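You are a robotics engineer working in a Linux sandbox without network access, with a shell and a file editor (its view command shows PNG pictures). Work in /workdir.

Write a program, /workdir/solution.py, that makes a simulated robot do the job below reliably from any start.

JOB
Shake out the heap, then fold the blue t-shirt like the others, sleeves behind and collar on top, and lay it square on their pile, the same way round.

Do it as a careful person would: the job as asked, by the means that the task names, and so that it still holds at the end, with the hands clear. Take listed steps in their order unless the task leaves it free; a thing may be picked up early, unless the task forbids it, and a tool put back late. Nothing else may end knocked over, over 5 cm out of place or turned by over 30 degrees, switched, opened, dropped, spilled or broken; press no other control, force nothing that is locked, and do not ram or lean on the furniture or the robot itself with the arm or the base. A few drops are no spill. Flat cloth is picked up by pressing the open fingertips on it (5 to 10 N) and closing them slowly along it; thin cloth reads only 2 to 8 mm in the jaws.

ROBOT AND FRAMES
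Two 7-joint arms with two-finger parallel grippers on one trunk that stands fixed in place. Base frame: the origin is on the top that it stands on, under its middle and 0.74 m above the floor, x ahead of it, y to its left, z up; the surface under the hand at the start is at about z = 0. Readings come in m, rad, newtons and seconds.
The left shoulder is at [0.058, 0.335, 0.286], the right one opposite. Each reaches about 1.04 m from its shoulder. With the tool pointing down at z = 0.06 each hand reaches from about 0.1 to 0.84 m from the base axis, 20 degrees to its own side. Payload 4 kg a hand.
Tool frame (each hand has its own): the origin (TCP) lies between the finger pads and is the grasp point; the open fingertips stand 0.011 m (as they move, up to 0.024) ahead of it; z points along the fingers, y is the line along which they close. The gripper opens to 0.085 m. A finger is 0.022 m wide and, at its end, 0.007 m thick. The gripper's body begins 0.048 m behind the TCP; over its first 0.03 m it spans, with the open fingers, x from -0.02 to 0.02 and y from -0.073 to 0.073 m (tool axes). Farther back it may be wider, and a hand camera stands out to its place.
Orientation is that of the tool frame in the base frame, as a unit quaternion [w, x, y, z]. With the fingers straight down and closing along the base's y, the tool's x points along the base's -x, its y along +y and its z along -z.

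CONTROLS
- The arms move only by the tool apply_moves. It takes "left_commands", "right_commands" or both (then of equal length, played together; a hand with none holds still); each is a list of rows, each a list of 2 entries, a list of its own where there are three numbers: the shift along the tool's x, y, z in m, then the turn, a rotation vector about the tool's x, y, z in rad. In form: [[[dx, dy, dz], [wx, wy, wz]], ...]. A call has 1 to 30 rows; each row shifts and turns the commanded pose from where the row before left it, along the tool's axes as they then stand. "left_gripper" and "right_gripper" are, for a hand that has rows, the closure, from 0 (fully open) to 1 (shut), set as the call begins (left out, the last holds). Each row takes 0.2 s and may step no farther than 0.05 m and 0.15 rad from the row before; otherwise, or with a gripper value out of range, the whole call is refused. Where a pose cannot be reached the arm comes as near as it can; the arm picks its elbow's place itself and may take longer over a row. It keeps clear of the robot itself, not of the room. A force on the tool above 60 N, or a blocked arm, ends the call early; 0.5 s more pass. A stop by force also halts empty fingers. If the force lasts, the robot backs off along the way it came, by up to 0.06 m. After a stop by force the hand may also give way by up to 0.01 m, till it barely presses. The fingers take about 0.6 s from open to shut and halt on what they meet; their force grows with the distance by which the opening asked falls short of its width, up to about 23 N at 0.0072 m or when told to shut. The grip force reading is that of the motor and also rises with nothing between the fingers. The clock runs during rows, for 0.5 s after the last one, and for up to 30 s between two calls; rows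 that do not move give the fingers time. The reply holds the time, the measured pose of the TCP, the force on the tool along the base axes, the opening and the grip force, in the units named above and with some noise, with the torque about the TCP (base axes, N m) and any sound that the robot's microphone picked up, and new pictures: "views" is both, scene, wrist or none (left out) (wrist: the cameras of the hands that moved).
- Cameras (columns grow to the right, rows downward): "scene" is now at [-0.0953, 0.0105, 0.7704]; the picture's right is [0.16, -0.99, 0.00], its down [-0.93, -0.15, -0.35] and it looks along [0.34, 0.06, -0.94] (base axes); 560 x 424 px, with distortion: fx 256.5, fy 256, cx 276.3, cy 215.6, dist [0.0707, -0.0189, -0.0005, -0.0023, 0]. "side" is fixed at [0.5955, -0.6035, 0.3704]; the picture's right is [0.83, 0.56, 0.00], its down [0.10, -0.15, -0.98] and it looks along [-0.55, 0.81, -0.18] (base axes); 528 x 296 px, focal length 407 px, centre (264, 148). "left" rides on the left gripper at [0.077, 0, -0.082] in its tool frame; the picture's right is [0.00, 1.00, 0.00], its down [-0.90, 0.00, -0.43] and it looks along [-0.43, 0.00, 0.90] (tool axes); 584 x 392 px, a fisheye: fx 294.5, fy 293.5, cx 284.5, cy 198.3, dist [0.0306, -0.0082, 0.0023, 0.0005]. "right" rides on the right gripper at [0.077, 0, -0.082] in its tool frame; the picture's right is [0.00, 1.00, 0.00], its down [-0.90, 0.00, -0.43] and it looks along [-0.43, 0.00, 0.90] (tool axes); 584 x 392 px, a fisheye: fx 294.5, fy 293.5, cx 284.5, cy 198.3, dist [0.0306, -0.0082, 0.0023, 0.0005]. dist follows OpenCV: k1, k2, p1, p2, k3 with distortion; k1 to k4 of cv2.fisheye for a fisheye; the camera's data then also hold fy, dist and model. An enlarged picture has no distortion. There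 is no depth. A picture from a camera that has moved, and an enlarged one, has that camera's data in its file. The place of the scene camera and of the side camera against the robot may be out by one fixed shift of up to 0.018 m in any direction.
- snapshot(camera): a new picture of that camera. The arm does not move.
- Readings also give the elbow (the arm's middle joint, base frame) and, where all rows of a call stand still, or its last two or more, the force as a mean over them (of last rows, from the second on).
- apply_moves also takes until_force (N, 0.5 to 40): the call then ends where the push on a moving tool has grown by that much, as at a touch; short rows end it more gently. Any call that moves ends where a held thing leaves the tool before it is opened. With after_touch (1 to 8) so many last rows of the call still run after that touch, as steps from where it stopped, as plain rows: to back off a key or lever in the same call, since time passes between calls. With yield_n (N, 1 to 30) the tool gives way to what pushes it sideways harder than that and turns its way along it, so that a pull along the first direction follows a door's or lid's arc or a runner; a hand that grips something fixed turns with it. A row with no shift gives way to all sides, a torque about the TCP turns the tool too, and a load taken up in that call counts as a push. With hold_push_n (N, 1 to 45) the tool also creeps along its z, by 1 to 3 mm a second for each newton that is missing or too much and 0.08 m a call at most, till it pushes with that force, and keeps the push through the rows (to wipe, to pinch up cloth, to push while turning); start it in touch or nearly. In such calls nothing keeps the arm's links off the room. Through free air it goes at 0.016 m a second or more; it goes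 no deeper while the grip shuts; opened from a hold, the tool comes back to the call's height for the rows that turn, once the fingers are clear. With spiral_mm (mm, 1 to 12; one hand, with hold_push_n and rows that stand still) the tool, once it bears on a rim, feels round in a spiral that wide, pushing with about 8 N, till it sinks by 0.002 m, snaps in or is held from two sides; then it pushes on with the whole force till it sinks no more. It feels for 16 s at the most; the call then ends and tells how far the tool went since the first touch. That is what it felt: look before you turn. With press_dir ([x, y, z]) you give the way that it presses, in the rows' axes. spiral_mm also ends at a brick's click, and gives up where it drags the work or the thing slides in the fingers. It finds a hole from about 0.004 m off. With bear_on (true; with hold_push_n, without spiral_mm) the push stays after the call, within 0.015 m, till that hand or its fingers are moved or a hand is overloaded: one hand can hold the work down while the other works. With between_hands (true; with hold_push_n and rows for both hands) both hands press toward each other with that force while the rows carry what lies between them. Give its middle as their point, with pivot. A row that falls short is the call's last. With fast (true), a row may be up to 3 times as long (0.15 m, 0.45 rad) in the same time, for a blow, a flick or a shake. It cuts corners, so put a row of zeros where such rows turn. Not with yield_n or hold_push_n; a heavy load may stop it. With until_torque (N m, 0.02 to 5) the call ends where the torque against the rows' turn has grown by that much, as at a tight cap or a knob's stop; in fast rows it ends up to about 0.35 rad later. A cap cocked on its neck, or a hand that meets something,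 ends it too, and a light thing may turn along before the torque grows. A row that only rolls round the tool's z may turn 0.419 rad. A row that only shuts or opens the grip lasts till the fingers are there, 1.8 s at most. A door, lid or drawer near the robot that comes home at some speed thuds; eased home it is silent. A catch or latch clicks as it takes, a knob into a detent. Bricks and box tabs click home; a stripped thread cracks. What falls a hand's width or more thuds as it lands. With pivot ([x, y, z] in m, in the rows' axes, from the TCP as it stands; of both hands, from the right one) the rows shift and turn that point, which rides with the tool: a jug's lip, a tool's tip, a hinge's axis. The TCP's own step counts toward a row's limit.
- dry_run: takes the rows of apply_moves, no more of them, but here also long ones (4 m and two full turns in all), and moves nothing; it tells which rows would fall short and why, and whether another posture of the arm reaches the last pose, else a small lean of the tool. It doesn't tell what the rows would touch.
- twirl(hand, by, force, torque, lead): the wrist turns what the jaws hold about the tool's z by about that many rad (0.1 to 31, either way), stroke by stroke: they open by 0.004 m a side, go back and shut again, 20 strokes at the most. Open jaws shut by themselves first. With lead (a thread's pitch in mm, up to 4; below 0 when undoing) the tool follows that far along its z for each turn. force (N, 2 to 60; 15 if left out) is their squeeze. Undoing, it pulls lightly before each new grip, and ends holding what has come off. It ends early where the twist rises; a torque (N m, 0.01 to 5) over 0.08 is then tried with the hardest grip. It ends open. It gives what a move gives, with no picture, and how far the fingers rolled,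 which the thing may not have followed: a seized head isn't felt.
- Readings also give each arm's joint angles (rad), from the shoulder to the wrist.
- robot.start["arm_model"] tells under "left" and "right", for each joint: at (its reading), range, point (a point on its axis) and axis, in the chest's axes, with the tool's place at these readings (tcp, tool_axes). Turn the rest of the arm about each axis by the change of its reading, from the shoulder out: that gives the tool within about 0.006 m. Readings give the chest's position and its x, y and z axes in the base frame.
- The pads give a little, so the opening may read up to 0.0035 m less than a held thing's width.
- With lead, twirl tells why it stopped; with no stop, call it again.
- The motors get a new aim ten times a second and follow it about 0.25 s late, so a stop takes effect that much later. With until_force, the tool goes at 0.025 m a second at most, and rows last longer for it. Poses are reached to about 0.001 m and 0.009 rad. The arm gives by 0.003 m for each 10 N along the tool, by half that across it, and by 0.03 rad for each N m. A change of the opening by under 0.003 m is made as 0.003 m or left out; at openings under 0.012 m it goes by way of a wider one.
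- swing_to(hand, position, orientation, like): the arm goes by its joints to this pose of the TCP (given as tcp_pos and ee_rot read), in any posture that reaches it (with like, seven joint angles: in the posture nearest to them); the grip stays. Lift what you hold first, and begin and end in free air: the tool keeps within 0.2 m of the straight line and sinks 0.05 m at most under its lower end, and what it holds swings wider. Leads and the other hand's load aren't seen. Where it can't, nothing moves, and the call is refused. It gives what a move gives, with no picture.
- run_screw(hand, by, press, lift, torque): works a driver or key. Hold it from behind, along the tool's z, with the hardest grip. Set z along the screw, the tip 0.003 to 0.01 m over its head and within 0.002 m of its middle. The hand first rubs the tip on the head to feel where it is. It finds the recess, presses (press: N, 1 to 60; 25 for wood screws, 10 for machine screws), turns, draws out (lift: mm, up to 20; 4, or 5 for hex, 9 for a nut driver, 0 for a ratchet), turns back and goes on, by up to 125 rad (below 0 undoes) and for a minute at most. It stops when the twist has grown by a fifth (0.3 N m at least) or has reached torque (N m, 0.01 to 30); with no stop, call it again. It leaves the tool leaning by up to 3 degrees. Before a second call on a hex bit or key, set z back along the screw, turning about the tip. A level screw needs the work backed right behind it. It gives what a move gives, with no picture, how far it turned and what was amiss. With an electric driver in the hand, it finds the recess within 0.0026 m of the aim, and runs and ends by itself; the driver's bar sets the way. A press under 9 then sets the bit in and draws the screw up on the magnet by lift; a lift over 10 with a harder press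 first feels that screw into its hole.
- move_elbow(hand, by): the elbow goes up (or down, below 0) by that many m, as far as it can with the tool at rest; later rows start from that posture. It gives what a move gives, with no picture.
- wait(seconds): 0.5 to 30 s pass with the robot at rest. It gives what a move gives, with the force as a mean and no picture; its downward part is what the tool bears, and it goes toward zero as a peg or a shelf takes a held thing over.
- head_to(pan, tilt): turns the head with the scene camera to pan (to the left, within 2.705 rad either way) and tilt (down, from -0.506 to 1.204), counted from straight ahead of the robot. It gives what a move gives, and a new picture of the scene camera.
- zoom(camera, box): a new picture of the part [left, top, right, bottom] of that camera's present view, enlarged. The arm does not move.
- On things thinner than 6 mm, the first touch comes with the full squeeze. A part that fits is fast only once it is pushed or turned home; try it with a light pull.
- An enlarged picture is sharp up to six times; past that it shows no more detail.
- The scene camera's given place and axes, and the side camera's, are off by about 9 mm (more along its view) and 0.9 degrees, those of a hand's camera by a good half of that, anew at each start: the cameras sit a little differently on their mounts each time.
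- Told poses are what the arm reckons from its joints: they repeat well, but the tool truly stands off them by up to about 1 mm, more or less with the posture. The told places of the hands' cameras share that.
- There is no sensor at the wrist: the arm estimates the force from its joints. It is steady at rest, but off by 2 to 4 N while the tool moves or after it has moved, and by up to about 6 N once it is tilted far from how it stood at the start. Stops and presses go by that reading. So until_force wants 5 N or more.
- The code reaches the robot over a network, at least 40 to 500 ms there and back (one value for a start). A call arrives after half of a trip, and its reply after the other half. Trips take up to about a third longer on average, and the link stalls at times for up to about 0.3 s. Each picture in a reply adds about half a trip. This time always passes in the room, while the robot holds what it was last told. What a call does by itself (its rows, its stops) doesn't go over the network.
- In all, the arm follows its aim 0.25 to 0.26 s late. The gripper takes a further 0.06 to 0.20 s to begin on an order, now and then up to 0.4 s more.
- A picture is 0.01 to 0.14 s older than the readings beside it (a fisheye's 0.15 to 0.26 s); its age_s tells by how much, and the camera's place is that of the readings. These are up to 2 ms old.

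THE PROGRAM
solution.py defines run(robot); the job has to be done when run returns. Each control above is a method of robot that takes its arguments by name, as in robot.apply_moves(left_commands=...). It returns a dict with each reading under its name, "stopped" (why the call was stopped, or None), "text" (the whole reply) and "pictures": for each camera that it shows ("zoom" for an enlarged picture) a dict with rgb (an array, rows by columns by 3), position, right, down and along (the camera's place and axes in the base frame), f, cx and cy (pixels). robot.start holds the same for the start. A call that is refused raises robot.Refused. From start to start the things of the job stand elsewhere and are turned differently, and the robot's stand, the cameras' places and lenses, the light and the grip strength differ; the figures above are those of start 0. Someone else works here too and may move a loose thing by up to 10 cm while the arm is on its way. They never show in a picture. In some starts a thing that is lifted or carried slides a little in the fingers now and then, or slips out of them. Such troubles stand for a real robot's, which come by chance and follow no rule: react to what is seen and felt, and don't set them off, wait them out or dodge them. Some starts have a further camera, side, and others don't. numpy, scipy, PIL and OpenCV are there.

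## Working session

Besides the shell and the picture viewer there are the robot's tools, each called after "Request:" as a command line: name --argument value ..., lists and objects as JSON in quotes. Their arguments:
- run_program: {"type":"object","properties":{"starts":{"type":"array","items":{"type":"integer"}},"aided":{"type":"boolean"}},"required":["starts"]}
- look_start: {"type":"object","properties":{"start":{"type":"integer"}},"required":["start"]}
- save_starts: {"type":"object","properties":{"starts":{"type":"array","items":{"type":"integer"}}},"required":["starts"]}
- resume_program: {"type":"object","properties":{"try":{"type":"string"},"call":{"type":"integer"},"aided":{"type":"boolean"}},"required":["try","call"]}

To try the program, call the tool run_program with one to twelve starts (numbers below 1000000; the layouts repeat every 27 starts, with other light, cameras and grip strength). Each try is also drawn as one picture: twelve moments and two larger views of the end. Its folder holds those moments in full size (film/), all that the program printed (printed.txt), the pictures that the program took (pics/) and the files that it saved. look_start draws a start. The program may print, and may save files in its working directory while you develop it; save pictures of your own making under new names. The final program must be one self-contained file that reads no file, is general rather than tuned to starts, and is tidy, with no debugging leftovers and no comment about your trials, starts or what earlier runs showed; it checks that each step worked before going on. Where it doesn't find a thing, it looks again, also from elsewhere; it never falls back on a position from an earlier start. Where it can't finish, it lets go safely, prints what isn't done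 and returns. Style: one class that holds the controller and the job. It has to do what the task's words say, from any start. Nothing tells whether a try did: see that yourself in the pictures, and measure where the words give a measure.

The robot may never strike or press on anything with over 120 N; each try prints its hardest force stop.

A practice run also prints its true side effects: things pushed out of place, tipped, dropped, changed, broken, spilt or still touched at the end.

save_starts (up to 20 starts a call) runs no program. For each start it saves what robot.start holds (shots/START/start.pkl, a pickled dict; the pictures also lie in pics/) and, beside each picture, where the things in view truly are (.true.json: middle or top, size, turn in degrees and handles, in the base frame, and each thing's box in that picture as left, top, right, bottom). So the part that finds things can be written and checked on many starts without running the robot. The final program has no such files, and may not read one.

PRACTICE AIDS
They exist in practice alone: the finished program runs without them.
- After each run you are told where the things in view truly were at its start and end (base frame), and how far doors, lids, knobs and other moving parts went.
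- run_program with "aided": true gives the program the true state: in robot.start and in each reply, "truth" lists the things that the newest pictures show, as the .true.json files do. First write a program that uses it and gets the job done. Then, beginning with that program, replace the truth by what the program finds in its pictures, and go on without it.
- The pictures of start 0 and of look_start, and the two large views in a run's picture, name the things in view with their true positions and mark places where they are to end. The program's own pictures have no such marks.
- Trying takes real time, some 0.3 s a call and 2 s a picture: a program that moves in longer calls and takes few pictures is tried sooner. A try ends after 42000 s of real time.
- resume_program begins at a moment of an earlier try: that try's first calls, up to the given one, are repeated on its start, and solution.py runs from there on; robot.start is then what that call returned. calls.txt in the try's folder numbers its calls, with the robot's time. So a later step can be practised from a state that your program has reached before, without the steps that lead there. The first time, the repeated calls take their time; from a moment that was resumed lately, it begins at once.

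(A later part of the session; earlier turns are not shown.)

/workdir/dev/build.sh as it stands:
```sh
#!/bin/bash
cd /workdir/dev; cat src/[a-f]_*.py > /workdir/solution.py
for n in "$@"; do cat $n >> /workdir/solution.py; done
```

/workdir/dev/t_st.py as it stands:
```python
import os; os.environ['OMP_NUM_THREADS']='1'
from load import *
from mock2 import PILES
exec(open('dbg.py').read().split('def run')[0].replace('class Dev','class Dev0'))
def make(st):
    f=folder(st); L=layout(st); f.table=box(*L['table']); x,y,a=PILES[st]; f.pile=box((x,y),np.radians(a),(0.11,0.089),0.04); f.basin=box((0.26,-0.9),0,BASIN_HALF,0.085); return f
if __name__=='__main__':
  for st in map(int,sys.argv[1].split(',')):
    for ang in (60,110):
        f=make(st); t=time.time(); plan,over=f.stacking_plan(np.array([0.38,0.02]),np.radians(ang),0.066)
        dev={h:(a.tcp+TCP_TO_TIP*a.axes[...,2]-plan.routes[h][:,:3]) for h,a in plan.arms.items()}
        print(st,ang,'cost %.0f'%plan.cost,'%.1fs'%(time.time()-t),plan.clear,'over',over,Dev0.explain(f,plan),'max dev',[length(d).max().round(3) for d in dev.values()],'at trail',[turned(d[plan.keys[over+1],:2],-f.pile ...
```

```bash
cd /workdir/dev; cat src/f_job*; cat dbg.py x2.py; cat t_toe.py
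```

```text
    # ---- Looking ----

    def turn_head(self, view):
        if view != self.view:
            self.call("head_to", **view)
            self.view = view
        return self.picture("scene")

    def close_ups(self, place, views):
        """Pictures of a place by both hand cameras, from one or two viewpoints each."""
        routes = {}
        for hand, side in SIDE.items():
            route = [waypoint(place + (0.06, 0.15 * side), 0.21, np.pi, CARRY),
                     waypoint(place + (0.12, 0.17 * side), 0.29, np.pi * (1 + 0.92 * side), CARRY)][:views]
            routes[hand] = [self.parked(hand, route[0]), *route, self.parked(hand, route[-1])]
        plan, pictures = self.easiest([self.draft(routes)], []), []
        with suppress(Blocked):
            for index in range(views):
                self.follow(plan, index, index + 1) if index else self.set_out(plan)
                self.call("wait", seconds=0.5)
                pictures += [self.picture(hand) for hand in HANDS]
            self.follow(plan, views, views + 1)
        self.park()
        return pictures

    def survey(self):
        """Finds the table, the pile and the basin, and fits the cameras' mounts."""
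        self.park()
        overviews = [self.turn_head(FRONT_VIEW)]
        for pan in (2.0, -2.0, 1.0, -1.0, 2.7):
            self.pile_view = dict(pan=pan, tilt=1.2)
            overviews.append(self.turn_head(self.pile_view))
            self.table = self.find_table(overviews)
            self.pile = self.find_pile(overviews[-1])
            if self.pile:
                break
        else:
            raise Unfinished("the pile of folded shirts is not to be seen")
        rear, ahead = (lifted(box_corners(box(place, 0, half)), 0) for place, half in ((self.pile.centre, (0.24, 0.24)), ((0.3, 0), (0.22, 0.3))))
        pictures = [self.enlarged(overviews[-1], rear)]
        between = self.turn_head(dict(self.pile_view, pan=pan / 2))
        pictures += [self.enlarged(between, rear), self.enlarged(between, ahead)]
        front = self.turn_head(FRONT_VIEW)
        pictures.append(self.enlarged(front, lifted(np.array([[0.08, 0.3], [0.08, -0.3], [0.5, 0.42], [0.5, -0.42], [0.8, 0]]), 0)))
        self.basin = self.find_basin(front, *BASIN_SEARCH)[1]
        heap = self.find_shirt([front], 0.04)
        for place in ([heap.points.mean(0)] if heap else []) + [np.array([0.2, 0.0]), HANDIEST]:
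            if self.calibrate(pictures, self.close_ups(place, 2)):
                break
        self.table, self.pile = self.find_table(overviews), self.find_pile(pictures[0]) or self.pile

    def locate_pile(self):
        """Looks at the pile afresh, and farther round if it is not where it was."""
        for pan in (0, -0.5, 0.5):
            overview = self.turn_head(dict(self.pile_view, pan=min(self.pile_view["pan"] + pan, 2.7)))
            pile = self.find_pile(self.enlarged(overview, lifted(box_corners(box(self.pile.centre, 0, (0.22, 0.22))), 0)))
            if pile:
                self.pile = pile
                return
        raise Unfinished("the pile of folded shirts is not to be seen")

    def look(self, view=FRONT_VIEW, height=0.006):
        """The shirt as it lies now, or None. A heap's foot hides behind its top, so the hands look at it as well."""
        for _ in range(3):
            overview = self.turn_head(view)
            shirt = self.find_shirt([overview], height)
            if shirt is None or view is FRONT_VIEW and shirt.points[:, 0].mean() < 0.05:
                return None
            pictures = [self.enlarged(overview, lifted(box_corners(box(
                (shirt.rim.min(0) + shirt.rim.max(0)) / 2, 0, np.ptp(shirt.rim, axis=0) / 2 + 0.02)), height))]
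            if shirt.share < 0.35 and view is FRONT_VIEW:
                pictures += self.close_ups(shirt.points.mean(0), 1)
                if self.has_moved(self.blue, overview, self.picture("scene")):
                    continue
            shirt = self.find_shirt(pictures, height)
            if shirt:
                shirt.overview, shirt.picture = overview, pictures[0]
                return shirt
        return None

    def look_behind(self):
        for view in (self.pile_view, *(dict(pan=pan, tilt=1.2) for pan in (1.0, 2.7, -1.0, -2.0, 0.0))):
            shirt = self.look(view, PACKET_EDGE_HEIGHT)
            if shirt:
                return shirt
        raise Unfinished("the blue shirt is not to be seen")

    # ---- The job ----

    def attempt(self, step, *arguments):
        """Whether a step went through. If not, the hands are parked and the failure is counted against it."""
        try:
            step(*arguments)
        except Setback as setback:
            self.failures[step] += 1.5 if isinstance(setback, Blocked) else 1
            self.park()
            return False
        self.failures.clear()
        return True

    def check_basin(self, picture):
        """Fails if a picture clearly shows the basin elsewhere than where it was."""
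        clarity, basin = self.find_basin(picture, self.basin.centre, 0.12)
        basin.angle = self.basin.angle + wrap(2 * (basin.angle - self.basin.angle)) / 2
        shift = length(box_corners(basin) - box_corners(self.basin)).mean()
        if clarity > 0.045 and shift > (0.025 if picture["camera"] == "scene" else 0.016):
            self.basin = basin
            raise Setback("the basin has been moved")

    def slide_basin(self, way, plan):
        (hand,), last = plan.hands, len(plan.keys) - 1
        self.set_out(plan, gap=0.05)
        self.call("wait", seconds=0.5)
        self.check_basin(self.picture(hand))
        self.check_basin(dict(self.follow(plan, 1, 2, views="scene")["pictures"]["scene"], camera="scene"))
        self.follow(plan, 2, 3, step=0.02)
        self.move({hand: []}, rest=1, gap=0)
        self.check_hold(plan.hands)
        for index, goal in enumerate(way[1:], 3):
            self.basin_track.append(self.basin)
            poses = self.stretch_of(plan, index, index + 1)
            stopped = self.move(poses, step=0.03)["stopped"]
            shortfall = (poses[hand][-1][0] - self.pose(hand)[0])[:2]
            self.basin = box(goal.centre - shortfall, goal.angle, BASIN_HALF, BASIN_HEIGHT)
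            if stopped or length(shortfall) > 0.015:
                raise Blocked(stopped or "an arm fell short")
            self.check_hold(plan.hands)
        self.follow(plan, last - 2, last, gap=0.035, rest=3)

    def make_room(self):
        """Slides the basin along the table's edge, out of the way, and works out where the shirt can be spread."""
        self.basin = self.find_basin(self.turn_head(FRONT_VIEW), *BASIN_SEARCH)[1]
        while self.failures.total() < 5:
            heap = self.find_shirt([self.turn_head(FRONT_VIEW)], 0.04) or self.look_behind()
            things = [box(heap.points.mean(0), 0, (0.08, 0.08), HEAP_HEIGHT)]
            plans = ((way, self.basin_plan(way, things)) for way in self.basin_ways(heap.rim))
            way, plan = next(((way, plan) for way, plan in plans if plan and plan.strain < 4), (None, None))
            if plan is None or self.attempt(self.slide_basin, way, plan):
                break
        spots, least = self.spots(OUTLINE, np.radians(np.arange(40, 125, 14)), self.basin), max(1.55 - self.pile.angle, 0.85)
        if spots[0][0] > 40:
            raise Unfinished("there is no room to spread the shirt")
        self.flat_spots = [(handicap + 100 * max(least - angle, 0), place, angle) for handicap, place, angle in spots]
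        self.middle = np.mean([place + SHIRT_LENGTH / 2 * unit(angle) for _, place, angle in spots], 0)

    def restore_basin(self):
        """Slides the basin back to where it stood, unless the shirt lies in its way."""
        if not self.basin_track:
            return
        (home, *track), shirt = self.basin_track, self.find_shirt([self.turn_head(FRONT_VIEW)])
        if shirt and min(box_distance(basin, shirt.points).min() for basin in self.basin_track) < 0:
            raise Unfinished("the shirt lies in its way")
        for _ in range(4):
            far = length(self.basin.centre - home.centre)
            if far < 0.025 and abs(self.basin.angle - home.angle) < 0.25:
                return
            way = [self.basin, *(basin for basin in track[::-1] if length(basin.centre - home.centre) < far - 0.03), home]
            plan = self.basin_plan(way, [])
            if plan is None:
                break
            if self.attempt(self.slide_basin, way, plan):
                self.attempt(self.check_basin, self.picture("scene"))
        raise Unfinished("the hands cannot get at it")

    def lies_neatly(self, shirt, done):
        """The shirt's frame if it lies flat and face up, with no side folded but those that were tucked; else None."""
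        if self.tucked is None or shirt.emblem is None:
            return None
        misfit, frame = self.fit_front(shirt)
        whole = frame.filled > 0.94 and frame.short < 0.01 + 0.005 * done.count(self.shake_by_hem) + 0.01 * len(self.tucked)
        straight = all(self.flank(shirt, frame, side).max() < CREASE + 0.022 for side in {1, -1} - {*frame.spread})
        return frame if misfit < 0.0065 and whole and straight and {*frame.spread, *self.tucked} == {1, -1} else None

    def lies_on_pile(self, shirt):
        """Whether the shirt lies the right way round on the pile, at its size and edges, and with nothing sticking out."""
        if shirt.emblem is None or local(self.pile, shirt.emblem)[0] > 0:
            return False
        rim = local(self.pile, shirt.rim)
        overhang = np.array([rim.max(0), -rim.min(0)]) - PILE_HALF
        body = self.best_rectangle(2.0 * shirt.mask - 1, shirt.places, shirt.points.mean(0),
                                   self.pile.angle + np.radians(np.arange(-10, 11, 2)))
        colours, seen, places = self.top_view(shirt.overview, box(self.pile.centre, 0, (0.22, 0.22)), CELL, PILE_HEIGHT)
        bare = seen & self.yellow(colours) & (colours[..., 0] > 0.7 * np.median(colours[self.blue(colours), 2]))
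        bare &= (self.outside(shirt, places) > 0.015) & (box_distance(self.table, places) < -0.04)
        return (np.abs([*overhang, overhang.sum(0)]).max() < EDGE_TOLERANCE and not self.blob(bare).any()
                and box_distance(body, shirt.rim).max() < STICKING_OUT)

    def next_steps(self, shirt, done):
        """The steps that suit a shirt on the table, the best first, each with its further arguments."""
        steps, frame = [], self.lies_neatly(shirt, done)
        if frame:
            steps.append((self.tuck if frame.spread else self.stack, frame))
        misfit, frame = self.fit_hem(shirt)
        if misfit < 0.009:
            face_up = shirt.emblem is not None and (shirt.wings is None or (shirt.wings - shirt.emblem) @ unit(frame.angle) > -0.015)
            if done[-1] == self.shake_by_shoulders or face_up and (done[-1] != self.shake_by_hem or steps):
                steps.append((self.shake_by_hem, frame))
            steps.append((self.shake_by_shoulders, frame))
        aslant = done[-1] == self.shake_by_ends and done.count(self.shake_by_ends) % 3 > 0
        return steps + [(self.shake_by_ends, aslant or self.failures[self.shake_by_ends] > 1), (self.fetch,)]

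    def fold_and_stack(self):
        """Looks at the shirt and takes the step that suits it, till it lies folded on the pile."""
        done = [None]
        for steps_left in range(MOST_STEPS, 0, -1):
            shirt = self.look()
            if shirt:
                steps = self.next_steps(shirt, done)
            else:
                shirt, steps = self.look_behind(), [(self.fetch,)]
                if done[-1] == self.stack and self.lies_on_pile(shirt):
                    return
                if steps_left < FRESH_START:
                    break
            step, *arguments = next((step for step in steps if self.failures[step[0]] < 3), [None])
            if step is None:
                raise Unfinished("the hands cannot get at it")
            if self.attempt(step, shirt, *arguments):
                done.append(step)
        raise Unfinished("it would not come to lie neatly")

    def work(self):
        """Does the job, and puts the basin back even if the job has to be given up."""
        for stages, aim in (((self.survey, self.make_room, self.fold_and_stack), "the blue t-shirt is not folded on the pile"),
                            ((self.restore_basin,), "the basin is not back in its place")):
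            try:
                for stage in stages:
                    stage()
            except (Unfinished, Setback) as trouble:
                print(f"Not done: {aim}: {trouble}.")
                with suppress(Unfinished, Setback):
                    self.park()


import os, sys, time, pickle


class Dev(ShirtFolder):
    def __init__(self, robot):
        super().__init__(robot)
        self.st = int(os.environ.get('ST') or os.getcwd().split('start')[-1].split('_')[0])
        self.n, self.t0, self.truth = 0, time.time(), robot.start.get('truth') or []
        self.logf = open(os.environ.get('LOG', 'log.txt'), 'w'); self.k = 0; self.story = []; self.out = os.environ.get('OUT', '')

    def log(self, *a):
        print(*a, file=self.logf, flush=True)

    def thing(self, word):
        return next((t for t in self.truth if word in t['name']), None)

    def call(self, control, **kw):
        t = time.time(); self.n += 1
        try:
            out = super().call(control, **kw)
        except Blocked as e:
            self.log(self.n, control, 'REFUSED', e); raise
        rows = max([len(v) for k, v in kw.items() if k.endswith('commands')] or [0])
        who = '<'.join([f.name for f in __import__('traceback').extract_stack()[-2::-1] if f.name not in ('move', 'travel', 'call')][:3])
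        self.log('%d %s[%s] %s clock %s real %.0f/%.0f %s' % (self.n, control, rows or '', who, out.get('clock'), time.time() - t, time.time() - self.t0, 'STOP ' + out['stopped'] if out.get('stopped') else ''))
        if 'left_tcp_pos' in out and control in ('apply_moves', 'swing_to'):
            for h in HANDS:
                if h + '_commands' in kw or kw.get('hand') == h:
                    w = self.here(h)
                    self.log('    ', h[0], 'tip', w[:3].round(4).tolist(), 'yaw/lean', w[3:6].round(2).tolist(), 'F', out[h + '_force'], 'gap', out[h + '_finger_gap'], out[h + '_finger_force'], np.round(out[h + '_joint angles'], 1).tolist())
        for l in out['text'].split('\n'):
            if not l.startswith(('clock', 'left_', 'right_', 'chest', 'head pan', 'left joints', 'right joints', 'taken')) and 'cy of its own' not in l and l != out.get('stopped'): self.log('     |', l)
        if out.get('truth'):
            self.truth = [t for t in self.truth if t['name'] not in [u['name'] for u in out['truth']]] + out['truth']
            t = self.thing('blue t')
            line = str((t['own_corners'], t['neck'], t['lies_open'], t['top_z'])) if t else ''
            if line != getattr(self, 'tline', ''): self.log('     T', line)
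            self.tline = line
        return out

    def explain(self, plan):
        T = plan.terms ** 2; n = (T.shape[1] - 25) // len(plan.hands); o = {}
        for i, h in enumerate(plan.hands):
            t = T[:, i * n:(i + 1) * n]; k = 0
            for name, m in (('pos', 3), ('lean', 3), ('toe', 1), ('yaw', 1), ('lev', 1), ('roll', 2), ('lim', 7), ('sing', 2), ('floor', 22), ('steep', 1), ('body', 18), ('self', 10)):
                v = t[:, k:k + m].sum(1); k += m
                if v.sum() > 4: o[h[0] + name] = '%d@%d' % (v.sum(), np.searchsorted(plan.keys, v.argmax()))
        v = T[:, -22:].sum(1)
        if v.sum() > 3: o['arms'] = '%d@%d' % (v.sum(), np.searchsorted(plan.keys, v.argmax()))
        o['smooth'] = round(plan.cost - T.sum()); return o

    def easiest(self, drafts, things):
        t = time.time(); plan = super().easiest(drafts, things)
        self.log('  PLAN cost %.0f strain %.1f handicap %.0f' % (plan.cost, plan.strain, plan.handicap), sys._getframe(1).f_code.co_name, 'of', len(drafts), '%.1fs' % (time.time() - t), 'clear' if plan.clear else 'NOTCLEAR', self.explain(plan))
        self.log('  DENSE', sys._getframe(1).f_code.co_name, *self.dense(plan))
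        return plan

    def dense(self, plan):
        J = {h: np.concatenate([np.linspace(p, q, 5, endpoint=False) for p, q in zip(a.joints, a.joints[1:])]) for h, a in plan.arms.items()}
        B = [self.posture(h, J[h] if h in J else self.joints(h)[None]).balls for h in HANDS]
        D = (length(B[0][:, :, None] - B[1][:, None]) - ARM_RADII[:, None] - ARM_RADII).min((1, 2))
        return round(float(D.min()), 3), int(np.searchsorted(plan.keys, D.argmin() / 5)), len(plan.keys)

    def follow(self, plan, first, last, **options):
        who = sys._getframe(1).f_code.co_name
        if who in ('tuck', 'stack', 'lay_out') and 'views' not in options: options['views'] = 'both'
        if who == 'let_go' and 'gap' in options and sys._getframe(2).f_code.co_name != 'lay_out': options['views'] = 'wrist'
        reply = super().follow(plan, first, last, **options)
        miss = max(length(self.pose(h)[0] - a.tcp[plan.keys[last]]) for h, a in plan.arms.items())
        drift = max(np.abs(self.joints(h) - a.joints[plan.keys[last]]).max() for h, a in plan.arms.items())
        if miss > 0.005 or drift > 0.35: self.log('  MISS %.3f drift %.2f' % (miss, drift), {h: a.joints[plan.keys[last]].round(1).tolist() for h, a in plan.arms.items()})
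        return reply

    def find_basin(self, picture, near, radius):
        score, basin = super().find_basin(picture, near, radius); t = self.thing('basin')
        self.log('  BASIN', picture['camera'], radius, '%.4f' % score, basin.centre.round(3), round(np.degrees(basin.angle)), t and (t['centre'], t['yaw']))
        return score, basin

    def find_print(self, *a):
        found = super().find_print(*a)
        if sys._getframe(1).f_code.co_name == 'front_shows': self.log('  PRINT', found)
        return found

    def look(self, *a, **k):
        shirt = super().look(*a, **k)
        if shirt is None: self.log('  LOOK none'); return None
        self.k += 1
        self.log('  LOOK', self.k, 'share %.2f' % shirt.share, 'emblem', shirt.emblem, self.thing('blue t'))
        self.save()
        pickle.dump(dict(picture=shirt.picture, overview=shirt.overview, rim=shirt.rim, mount=self.mount, table=self.table, pile=self.pile, basin=self.basin, truth=self.truth, n=self.n), open(self.out + 'look%02d.pkl' % self.k, 'wb'))
        return shirt

    def squared(self, shirt, angle):
        """The rectangle that the folded shirt fills, facing about that way, with the collar's rise included."""
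        near = box_distance(box(shirt.points.mean(0), 0, (0.3, 0.3)), shirt.places) < 0
        window = np.ix_(near.any(1), near.any(0))
        shape = self.best_rectangle(2.0 * shirt.mask[window] - 1, shirt.places[window], shirt.points.mean(0),
                                    angle + np.radians(np.arange(-14, 14.1, 1)))
        return box(placed(shape, (COLLAR_RISE / 2, 0)), shape.angle, shape.half + (COLLAR_RISE / 2, 0))

    def next_steps(self, shirt, done):
        steps = super().next_steps(shirt, done)
        m, fr = self.fit_front(shirt) if shirt.emblem is not None else (1, None)
        self.log('  FRONT %.4f' % m, fr)
        if fr and m < 0.009: self.log('  FLANKS', [self.flank(shirt, fr, s).round(3).tolist() for s in (1, -1)])
        h = self.fit_hem(shirt); self.log('  HEM %.4f' % h[0], h[1])
        self.story.append('%.2f/%.0f/%.2f/%.0f' % (shirt.share, 1000 * min(m, 0.099), fr.filled if fr else 0, 1000 * min(h[0], 0.099)))
        if steps[0][0] == self.stack: self.story.append(str((2 * self.squared(shirt, fr.angle).half).round(3)))
        if time.time() - self.t0 > self.limit and steps[0][0] not in (self.tuck, self.stack) or getattr(self, 'fetched', 0): raise Unfinished('time')
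        return steps

    limit, force_fetch = 1e9, 0

    def attempt(self, step, *a):
        self.log('  STEP', step.__name__); self.story.append(step.__name__.split('_')[-1]); self.stop_after = getattr(self, 'stop_after', 0)
        ok = super().attempt(step, *a)
        if step == self.fetch and self.stop_after: self.fetched = 1
        return ok

    def lies_on_pile(self, shirt):
        ok = super().lies_on_pile(shirt); p = local(self.pile, shirt.rim)
        self.story.append('on pile %s %s %s look %d' % (ok, p.min(0).round(3), p.max(0).round(3), self.k)); self.log('  ONPILE', self.k)
        if time.time() - self.t0 < self.force_fetch: self.stop_after = 1; return False
        return True if self.limit < 1e9 else ok

    def park(self):
        e = sys.exc_info()[1]
        if e: self.log('  SETBACK', e); self.story.append(str(e)[:40])
        super().park()

    def save(self):
        pickle.dump({k: v for k, v in vars(self).items() if k not in ('robot', 'logf', 'state', 'truth')}, open(self.out + 'self.pkl', 'wb'))


def run(robot):
    f = Dev(robot)
    try:
        trial(f, robot)
    except Exception as e:
        import traceback; f.log(traceback.format_exc()); print('ERR', repr(e)[:150], traceback.extract_tb(e.__traceback__)[-1].lineno)
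    print('real', round(time.time() - f.t0), 'clock', f.state['clock'])


def trial(f, robot):
    f.limit = 9000
    try:
        f.work()
    finally:
        print(f.story); f.log(f.story)
from t_st import *
import load
from multiprocessing import Pool
V=eval(sys.argv[1]) if len(sys.argv)>1 else {}; HALF=V.pop('HALF',0.054)
CASES=[(st,a) for st in eval(os.environ.get("L","(8,14,21)")) for a in eval(os.environ.get("A","(90,)"))]
def dense_gap(f,plan):
    J={h:np.concatenate([np.linspace(p,q,5,endpoint=False) for p,q in zip(a.joints,a.joints[1:])]) for h,a in plan.arms.items()}
    B=[f.posture(h,J[h]).balls for h in HANDS]; D=(length(B[0][:,:,None]-B[1][:,None])-ARM_RADII[:,None]-ARM_RADII).min((1,2))
    return round(float(D.min()),3),int(np.searchsorted(plan.keys,D.argmin()/5))
def one(c):
    f=make(c[0]); load.__dict__.update(V); t=time.time()
    plan,over=f.stacking_plan(np.array([0.39,0.0]),np.radians(c[1]),HALF)
    k=plan.keys[4]; o=np.r_[unit(np.radians(c[1]+90)),0]; cam=[round(float(SIDE[h]*plan.arms[h].axes[k,:,0]@o)) for h in HANDS]
    line=plan.routes['left'][:,:2]-plan.routes['right'][:,:2]; N=len(line); r=lambda x,n=2:' '.join('%5.2f'%v for v in x)
    U=np.array([plan.arms[h].axes[:N]@(plan.arms[h].axes[k].T@o) for h in HANDS])
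    toe=-U[...,2]*[[1],[-1]]; yaw=wrap(bearing(U)-bearing(line))
    lean=[-SIDE[h]*plan.arms[h].axes[k,:,2]@o for h in HANDS]
    pitch=[-plan.arms[h].axes[plan.keys[over+1],:2,2]@unit(f.pile.angle) for h in HANDS]; K=plan.keys
    return '%3d'%plan.cost,plan.clear,dense_gap(f,plan),cam,'lean',r(lean),'| toe',r(toe[:,K[5]]),',',r(toe[:,K[over+1]]),',',r(toe[:,K[over+2]]),',',r(toe[:,K[over+3]]),'| yaw',r(yaw[:,K[over+1]]),',',r(yaw[:,K[over+2]]),',',r(yaw[:,K[over+6]]),'| pitch',r(pitch),Dev0.explain(f,plan) if os.environ.get('X') else ''
if __name__=='__main__':
    t=time.time(); R=Pool(2).map(one,CASES)
    for c,r in zip(CASES,R): print('%2d %3d'%c,*r)
    print('sum',sum(int(r[0]) for r in R),'%.0fs'%(time.time()-t))
```

```bash
cd /workdir/dev; export OMP_NUM_THREADS=1; ./build.sh dbg.py x2.py; L="range(27)" A="(90,)" timeout 560 python3 t_toe.py "dict(HALF=0.052)" | cut -c1-230
```

```text
 0  90  44 True (0.006, 12) [1, -1] lean  0.08  0.35 | toe  0.18  0.18 ,  0.15  0.16 ,  0.15  0.18 ,  0.14  0.19 | yaw  0.01  0.11 , -0.01  0.09 , -0.04  0.01 | pitch -0.43 -0.53 
 1  90  42 True (0.005, 11) [1, -1] lean  0.21  0.21 | toe  0.18  0.17 ,  0.15  0.12 ,  0.16  0.14 ,  0.16  0.15 | yaw  0.10 -0.08 ,  0.04  0.02 , -0.04  0.02 | pitch -0.49 -0.79 
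 2  90  42 True (0.005, 25) [1, -1] lean  0.21  0.21 | toe  0.18  0.18 ,  0.14  0.12 ,  0.16  0.14 ,  0.16  0.15 | yaw  0.12 -0.07 ,  0.07  0.02 , -0.04  0.02 | pitch -0.53 -0.79 
 3  90  45 True (0.005, 10) [-1, 1] lean  0.07  0.35 | toe  0.18  0.18 ,  0.16  0.18 ,  0.16  0.19 ,  0.16  0.20 | yaw -0.05  0.08 , -0.07  0.08 , -0.05 -0.01 | pitch -0.38 -0.41 
 4  90  54 True (0.006, 13) [1, -1] lean  0.08  0.35 | toe  0.17  0.18 ,  0.13  0.09 ,  0.14  0.15 ,  0.14  0.17 | yaw -0.02 -0.04 , -0.02  0.05 , -0.04  0.02 | pitch -0.62 -0.74 
 5  90  46 True (0.006, 11) [1, -1] lean  0.35  0.07 | toe  0.20  0.18 ,  0.18  0.18 ,  0.18  0.18 ,  0.18  0.19 | yaw -0.09  0.05 , -0.09  0.05 , -0.03  0.01 | pitch -0.38 -0.22 
 6  90  62 True (0.01, 3) [1, -1] lean  0.35  0.07 | toe  0.20  0.18 ,  0.18  0.18 ,  0.18  0.18 ,  0.18  0.17 | yaw -0.10  0.02 , -0.08  0.01 , -0.03 -0.01 | pitch -0.41 -0.08 
 7  90  66 True (0.01, 3) [1, -1] lean  0.35  0.07 | toe  0.20  0.17 ,  0.18  0.18 ,  0.18  0.18 ,  0.18  0.17 | yaw -0.10  0.02 , -0.10  0.04 , -0.03  0.03 | pitch -0.43 -0.03 
 8  90  53 True (0.004, 11) [1, -1] lean  0.21  0.21 | toe  0.18  0.18 ,  0.12  0.12 ,  0.15  0.13 ,  0.16  0.14 | yaw  0.16 -0.16 ,  0.22 -0.05 , -0.04  0.02 | pitch -0.56 -0.82 
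 9  90  46 True (0.006, 10) [1, -1] lean  0.35  0.07 | toe  0.20  0.17 ,  0.18  0.16 ,  0.18  0.17 ,  0.18  0.18 | yaw -0.06  0.11 , -0.07  0.07 , -0.02 -0.05 | pitch -0.33 -0.47 
10  90  41 True (0.006, 25) [1, -1] lean  0.21  0.21 | toe  0.18  0.18 ,  0.15  0.12 ,  0.16  0.14 ,  0.16  0.15 | yaw  0.08 -0.08 , -0.01  0.02 , -0.04  0.02 | pitch -0.48 -0.79 
11  90  84 True (0.009, 3) [-1, 1] lean  0.07  0.35 | toe  0.19  0.18 ,  0.18  0.21 ,  0.18  0.21 ,  0.17  0.19 | yaw -0.03  0.14 , -0.03  0.07 , -0.05 -0.06 | pitch -0.17  0.13 
12  90  47 True (0.005, 11) [1, -1] lean  0.21  0.21 | toe  0.18  0.18 ,  0.15  0.11 ,  0.16  0.12 ,  0.17  0.14 | yaw  0.06 -0.22 , -0.03 -0.11 , -0.04  0.02 | pitch -0.50 -0.81 
13  90  61 True (0.009, 13) [1, -1] lean  0.35  0.07 | toe  0.20  0.17 ,  0.18  0.18 ,  0.19  0.19 ,  0.19  0.18 | yaw -0.06  0.02 , -0.04 -0.02 , -0.03 -0.02 | pitch -0.38 -0.11 
14  90  47 True (0.007, 25) [1, -1] lean  0.35  0.07 | toe  0.20  0.18 ,  0.17  0.11 ,  0.18  0.12 ,  0.19  0.13 | yaw  0.01 -0.20 ,  0.01 -0.12 , -0.03  0.03 | pitch -0.47 -0.82 
15  90  41 True (0.007, 11) [1, -1] lean  0.21  0.21 | toe  0.18  0.18 ,  0.15  0.12 ,  0.17  0.14 ,  0.16  0.16 | yaw  0.09 -0.07 , -0.01  0.03 , -0.04  0.02 | pitch -0.43 -0.79 
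16  90  43 True (0.008, 10) [1, -1] lean  0.35  0.07 | toe  0.20  0.18 ,  0.18  0.16 ,  0.19  0.18 ,  0.19  0.18 | yaw  0.02  0.08 , -0.04  0.07 , -0.02  0.00 | pitch -0.30 -0.47 
17  90  51 True (0.01, 3) [1, -1] lean  0.35  0.07 | toe  0.20  0.17 ,  0.19  0.18 ,  0.18  0.18 ,  0.18  0.19 | yaw -0.05  0.09 , -0.08  0.06 , -0.03 -0.02 | pitch -0.31 -0.29 
18  90  48 True (0.009, 3) [-1, 1] lean  0.07  0.35 | toe  0.18  0.18 ,  0.17  0.16 ,  0.16  0.19 ,  0.16  0.20 | yaw -0.06  0.17 , -0.08  0.10 , -0.05 -0.02 | pitch -0.29 -0.46 
19  90  49 True (0.008, 11) [-1, 1] lean  0.21  0.22 | toe  0.19  0.17 ,  0.16  0.15 ,  0.16  0.16 ,  0.16  0.17 | yaw -0.06 -0.02 , -0.08  0.04 , -0.02 -0.03 | pitch -0.39 -0.62 
20  90  37 True (0.006, 25) [1, -1] lean  0.35  0.07 | toe  0.20  0.18 ,  0.16  0.11 ,  0.18  0.14 ,  0.18  0.15 | yaw  0.05  0.01 , -0.03  0.07 , -0.03  0.03 | pitch -0.52 -0.80 
21  90  58 True (0.007, 11) [1, -1] lean  0.35  0.07 | toe  0.20  0.18 ,  0.13  0.12 ,  0.17  0.11 ,  0.18  0.12 | yaw  0.03 -0.23 ,  0.05 -0.13 , -0.03  0.03 | pitch -0.58 -0.85 
22  90  34 True (0.007, 10) [1, -1] lean  0.35  0.07 | toe  0.20  0.18 ,  0.17  0.15 ,  0.18  0.17 ,  0.18  0.17 | yaw -0.03  0.10 , -0.08  0.09 , -0.03  0.03 | pitch -0.44 -0.59 
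23  90  44 True (0.007, 11) [1, -1] lean  0.35  0.07 | toe  0.20  0.18 ,  0.17  0.11 ,  0.18  0.12 ,  0.19  0.14 | yaw  0.05 -0.14 ,  0.00 -0.06 , -0.03  0.03 | pitch -0.46 -0.82 
24  90  60 True (0.01, 3) [1, -1] lean  0.35  0.07 | toe  0.20  0.17 ,  0.16  0.18 ,  0.17  0.18 ,  0.17  0.17 | yaw -0.09  0.10 , -0.11  0.04 , -0.03  0.00 | pitch -0.50 -0.15 
25  90  41 True (0.008, 11) [1, -1] lean  0.35  0.07 | toe  0.20  0.18 ,  0.17  0.11 ,  0.18  0.13 ,  0.18  0.14 | yaw -0.00 -0.09 , -0.03 -0.02 , -0.03  0.03 | pitch -0.45 -0.81 
26  90  57 True (0.009, 18) [1, -1] lean  0.21  0.21 | toe  0.18  0.17 ,  0.16  0.18 ,  0.16  0.18 ,  0.16  0.19 | yaw -0.09  0.06 , -0.08  0.04 , -0.03 -0.03 | pitch -0.41 -0.25 
sum 1343 61s
```

```bash
cd /workdir/dev; export OMP_NUM_THREADS=1; L="range(27)" A="(90,)" timeout 560 python3 t_toe.py "dict(HALF=0.052,SKEWS=(0,-0.14))" | cut -c1-230
```

```text
 0  90  59 True (0.008, 3) [1, -1] lean  0.21  0.21 | toe  0.18  0.17 ,  0.14  0.15 ,  0.15  0.17 ,  0.14  0.18 | yaw  0.20  0.08 ,  0.26  0.16 ,  0.01  0.02 | pitch -0.53 -0.58 
 1  90  42 True (0.005, 11) [1, -1] lean  0.21  0.21 | toe  0.18  0.17 ,  0.15  0.12 ,  0.16  0.14 ,  0.16  0.15 | yaw  0.10 -0.08 ,  0.04  0.02 , -0.04  0.02 | pitch -0.49 -0.79 
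 2  90  42 True (0.005, 25) [1, -1] lean  0.21  0.21 | toe  0.18  0.18 ,  0.14  0.12 ,  0.16  0.14 ,  0.16  0.15 | yaw  0.12 -0.07 ,  0.07  0.02 , -0.04  0.02 | pitch -0.53 -0.79 
 3  90  45 True (-0.0, 10) [1, -1] lean  0.35  0.07 | toe  0.20  0.18 ,  0.18  0.16 ,  0.18  0.18 ,  0.18  0.18 | yaw -0.03  0.10 , -0.05  0.04 , -0.02 -0.01 | pitch -0.29 -0.46 
 4  90  59 True (0.007, 13) [1, -1] lean  0.21  0.21 | toe  0.18  0.17 ,  0.14  0.09 ,  0.14  0.14 ,  0.13  0.16 | yaw  0.20  0.12 ,  0.14  0.12 ,  0.01  0.06 | pitch -0.61 -0.74 
 5  90  46 True (0.006, 11) [1, -1] lean  0.35  0.07 | toe  0.20  0.18 ,  0.18  0.18 ,  0.18  0.18 ,  0.18  0.19 | yaw -0.09  0.05 , -0.09  0.05 , -0.03  0.01 | pitch -0.38 -0.22 
 6  90  62 True (0.01, 3) [1, -1] lean  0.35  0.07 | toe  0.20  0.18 ,  0.18  0.18 ,  0.18  0.18 ,  0.18  0.17 | yaw -0.10  0.02 , -0.08  0.01 , -0.03 -0.01 | pitch -0.41 -0.08 
 7  90  66 True (0.01, 3) [1, -1] lean  0.35  0.07 | toe  0.20  0.17 ,  0.18  0.18 ,  0.18  0.18 ,  0.18  0.17 | yaw -0.10  0.02 , -0.10  0.04 , -0.03  0.03 | pitch -0.43 -0.03 
 8  90  53 True (0.004, 11) [1, -1] lean  0.21  0.21 | toe  0.18  0.18 ,  0.12  0.12 ,  0.15  0.13 ,  0.16  0.14 | yaw  0.16 -0.16 ,  0.22 -0.05 , -0.04  0.02 | pitch -0.56 -0.82 
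 9  90  46 True (0.006, 10) [1, -1] lean  0.35  0.07 | toe  0.20  0.17 ,  0.18  0.16 ,  0.18  0.17 ,  0.18  0.18 | yaw -0.06  0.11 , -0.07  0.07 , -0.02 -0.05 | pitch -0.33 -0.47 
10  90  41 True (0.006, 25) [1, -1] lean  0.21  0.21 | toe  0.18  0.18 ,  0.15  0.12 ,  0.16  0.14 ,  0.16  0.15 | yaw  0.08 -0.08 , -0.01  0.02 , -0.04  0.02 | pitch -0.48 -0.79 
11  90  55 True (0.009, 12) [1, -1] lean  0.21  0.21 | toe  0.18  0.17 ,  0.16  0.18 ,  0.17  0.19 ,  0.16  0.20 | yaw -0.03  0.07 ,  0.04  0.06 , -0.02 -0.03 | pitch -0.37 -0.26 
12  90  47 True (0.005, 11) [1, -1] lean  0.21  0.21 | toe  0.18  0.18 ,  0.15  0.11 ,  0.16  0.12 ,  0.17  0.14 | yaw  0.06 -0.22 , -0.03 -0.11 , -0.04  0.02 | pitch -0.50 -0.81 
13  90  61 True (0.009, 13) [1, -1] lean  0.35  0.07 | toe  0.20  0.17 ,  0.18  0.18 ,  0.19  0.19 ,  0.19  0.18 | yaw -0.06  0.02 , -0.04 -0.02 , -0.03 -0.02 | pitch -0.38 -0.11 
14  90  47 True (0.007, 25) [1, -1] lean  0.35  0.07 | toe  0.20  0.18 ,  0.17  0.11 ,  0.18  0.12 ,  0.19  0.13 | yaw  0.01 -0.20 ,  0.01 -0.12 , -0.03  0.03 | pitch -0.47 -0.82 
15  90  41 True (0.007, 11) [1, -1] lean  0.21  0.21 | toe  0.18  0.18 ,  0.15  0.12 ,  0.17  0.14 ,  0.16  0.16 | yaw  0.09 -0.07 , -0.01  0.03 , -0.04  0.02 | pitch -0.43 -0.79 
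16  90  43 True (0.008, 10) [1, -1] lean  0.35  0.07 | toe  0.20  0.18 ,  0.18  0.16 ,  0.19  0.18 ,  0.19  0.18 | yaw  0.02  0.08 , -0.04  0.07 , -0.02  0.00 | pitch -0.30 -0.47 
17  90  51 True (0.01, 3) [1, -1] lean  0.35  0.07 | toe  0.20  0.17 ,  0.19  0.18 ,  0.18  0.18 ,  0.18  0.19 | yaw -0.05  0.09 , -0.08  0.06 , -0.03 -0.02 | pitch -0.31 -0.29 
18  90  51 True (0.007, 12) [1, -1] lean  0.21  0.21 | toe  0.18  0.17 ,  0.15  0.15 ,  0.17  0.18 ,  0.17  0.19 | yaw -0.01  0.21 , -0.04  0.09 , -0.04 -0.01 | pitch -0.09 -0.43 
19  90  49 True (0.008, 11) [-1, 1] lean  0.21  0.22 | toe  0.19  0.17 ,  0.16  0.15 ,  0.16  0.16 ,  0.16  0.17 | yaw -0.06 -0.02 , -0.08  0.04 , -0.02 -0.03 | pitch -0.39 -0.62 
20  90  37 True (0.006, 25) [1, -1] lean  0.35  0.07 | toe  0.20  0.18 ,  0.16  0.11 ,  0.18  0.14 ,  0.18  0.15 | yaw  0.05  0.01 , -0.03  0.07 , -0.03  0.03 | pitch -0.52 -0.80 
21  90  58 True (0.007, 11) [1, -1] lean  0.35  0.07 | toe  0.20  0.18 ,  0.13  0.12 ,  0.17  0.11 ,  0.18  0.12 | yaw  0.03 -0.23 ,  0.05 -0.13 , -0.03  0.03 | pitch -0.58 -0.85 
22  90  34 True (0.007, 10) [1, -1] lean  0.35  0.07 | toe  0.20  0.18 ,  0.17  0.15 ,  0.18  0.17 ,  0.18  0.17 | yaw -0.03  0.10 , -0.08  0.09 , -0.03  0.03 | pitch -0.44 -0.59 
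23  90  44 True (0.007, 11) [1, -1] lean  0.35  0.07 | toe  0.20  0.18 ,  0.17  0.11 ,  0.18  0.12 ,  0.19  0.14 | yaw  0.05 -0.14 ,  0.00 -0.06 , -0.03  0.03 | pitch -0.46 -0.82 
24  90  60 True (0.01, 3) [1, -1] lean  0.35  0.07 | toe  0.20  0.17 ,  0.16  0.18 ,  0.17  0.18 ,  0.17  0.17 | yaw -0.09  0.10 , -0.11  0.04 , -0.03  0.00 | pitch -0.50 -0.15 
25  90  41 True (0.008, 11) [1, -1] lean  0.35  0.07 | toe  0.20  0.18 ,  0.17  0.11 ,  0.18  0.13 ,  0.18  0.14 | yaw -0.00 -0.09 , -0.03 -0.02 , -0.03  0.03 | pitch -0.45 -0.81 
26  90  55 True (0.01, 3) [1, -1] lean  0.35  0.07 | toe  0.20  0.18 ,  0.18  0.18 ,  0.18  0.19 ,  0.18  0.19 | yaw -0.10  0.06 , -0.08  0.03 , -0.02 -0.05 | pitch -0.40 -0.26 
sum 1335 53s
```

```bash
cd /workdir/runs; ls | tail -14; ls 023_start252 | head -30; head -c 1500 023_start252/calls.txt; echo; sed -n '100,110p' 023_start252/calls.txt | cut -c1-400
```

```text
022_start240
022_start242
023_start246
023_start251
023_start252
023_start254
023_start255
023_start256
023_start257
023_start258
023_start263
023_start264
023_start266
023_start268
calls.txt
film
film.png
log.txt
look01.pkl
look02.pkl
look03.pkl
look04.pkl
look05.pkl
look06.pkl
look07.pkl
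pics
printed.txt
self.pkl
solution.py
1 1.0 s apply_moves
2 2.0 s apply_moves
3 5.8 s swing_to
4 10.1 s swing_to
5 11.3 s head_to
6 11.4 s snapshot
7 13.9 s head_to
8 14.0 s snapshot
9 14.3 s zoom
10 16.1 s head_to
11 16.2 s snapshot
12 16.3 s zoom
13 16.5 s zoom
14 18.2 s head_to
15 18.4 s snapshot
16 18.5 s zoom
17 29.8 s swing_to
18 36.8 s swing_to
19 40.7 s apply_moves
20 41.8 s wait
21 41.9 s snapshot
22 42.0 s snapshot
23 47.4 s apply_moves
24 48.4 s wait
25 48.5 s snapshot
26 48.6 s snapshot
27 52.2 s apply_moves
28 58.8 s snapshot
29 59.2 s snapshot
30 65.6 s swing_to
31 68.5 s apply_moves
32 69.6 s wait
33 69.7 s snapshot
34 72.0 s apply_moves
35 73.7 s apply_moves
36 75.0 s apply_moves
37 76.4 s apply_moves
38 78.2 s apply_moves
39 79.9 s apply_moves
40 81.7 s apply_moves
41 84.4 s apply_moves
42 86.0 s apply_moves
43 86.3 s snapshot
44 86.6 s zoom
45 93.5 s swing_to
46 96.4 s swing_to
47 100.5 s apply_moves
48 101.6 s wait
49 101.7 s snapshot
50 101.8 s snapshot
51 105.5 s apply_moves
52 105.5 s snapshot
53 112.3 s swing_to
54 118.4 s swing_to
55 122.7 s apply_moves
56 124.6 s apply_moves
57 125.7 s apply_moves
58 126.9 s apply_moves
59 128.2 s apply_moves
60 130.2 s apply_moves
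61 132.7 s apply_moves
62 137.1 s apply_moves
63 140.0 s apply_moves
64 142.0 s apply_moves
65 143.1 s wait
66 143.2 s snapshot
67 143.3 s zoom
68 146.7 s apply_moves
69 149.5 s apply_moves
70 151.8 s apply_moves
71 153.7 s apply_moves
72 158.1 s apply_moves
73 158.2 s snapshot
74 158.5 s zoom
75 164.9 s swing_to
76 168.3 s swi
100 218.3 s apply_moves
101 219.3 s apply_moves
102 220.6 s apply_moves
103 221.8 s apply_moves
104 223.4 s apply_moves
105 225.7 s apply_moves
106 227.8 s apply_moves
107 229.9 s apply_moves
108 234.6 s apply_moves
109 234.7 s snapshot
110 235.0 s zoom
```

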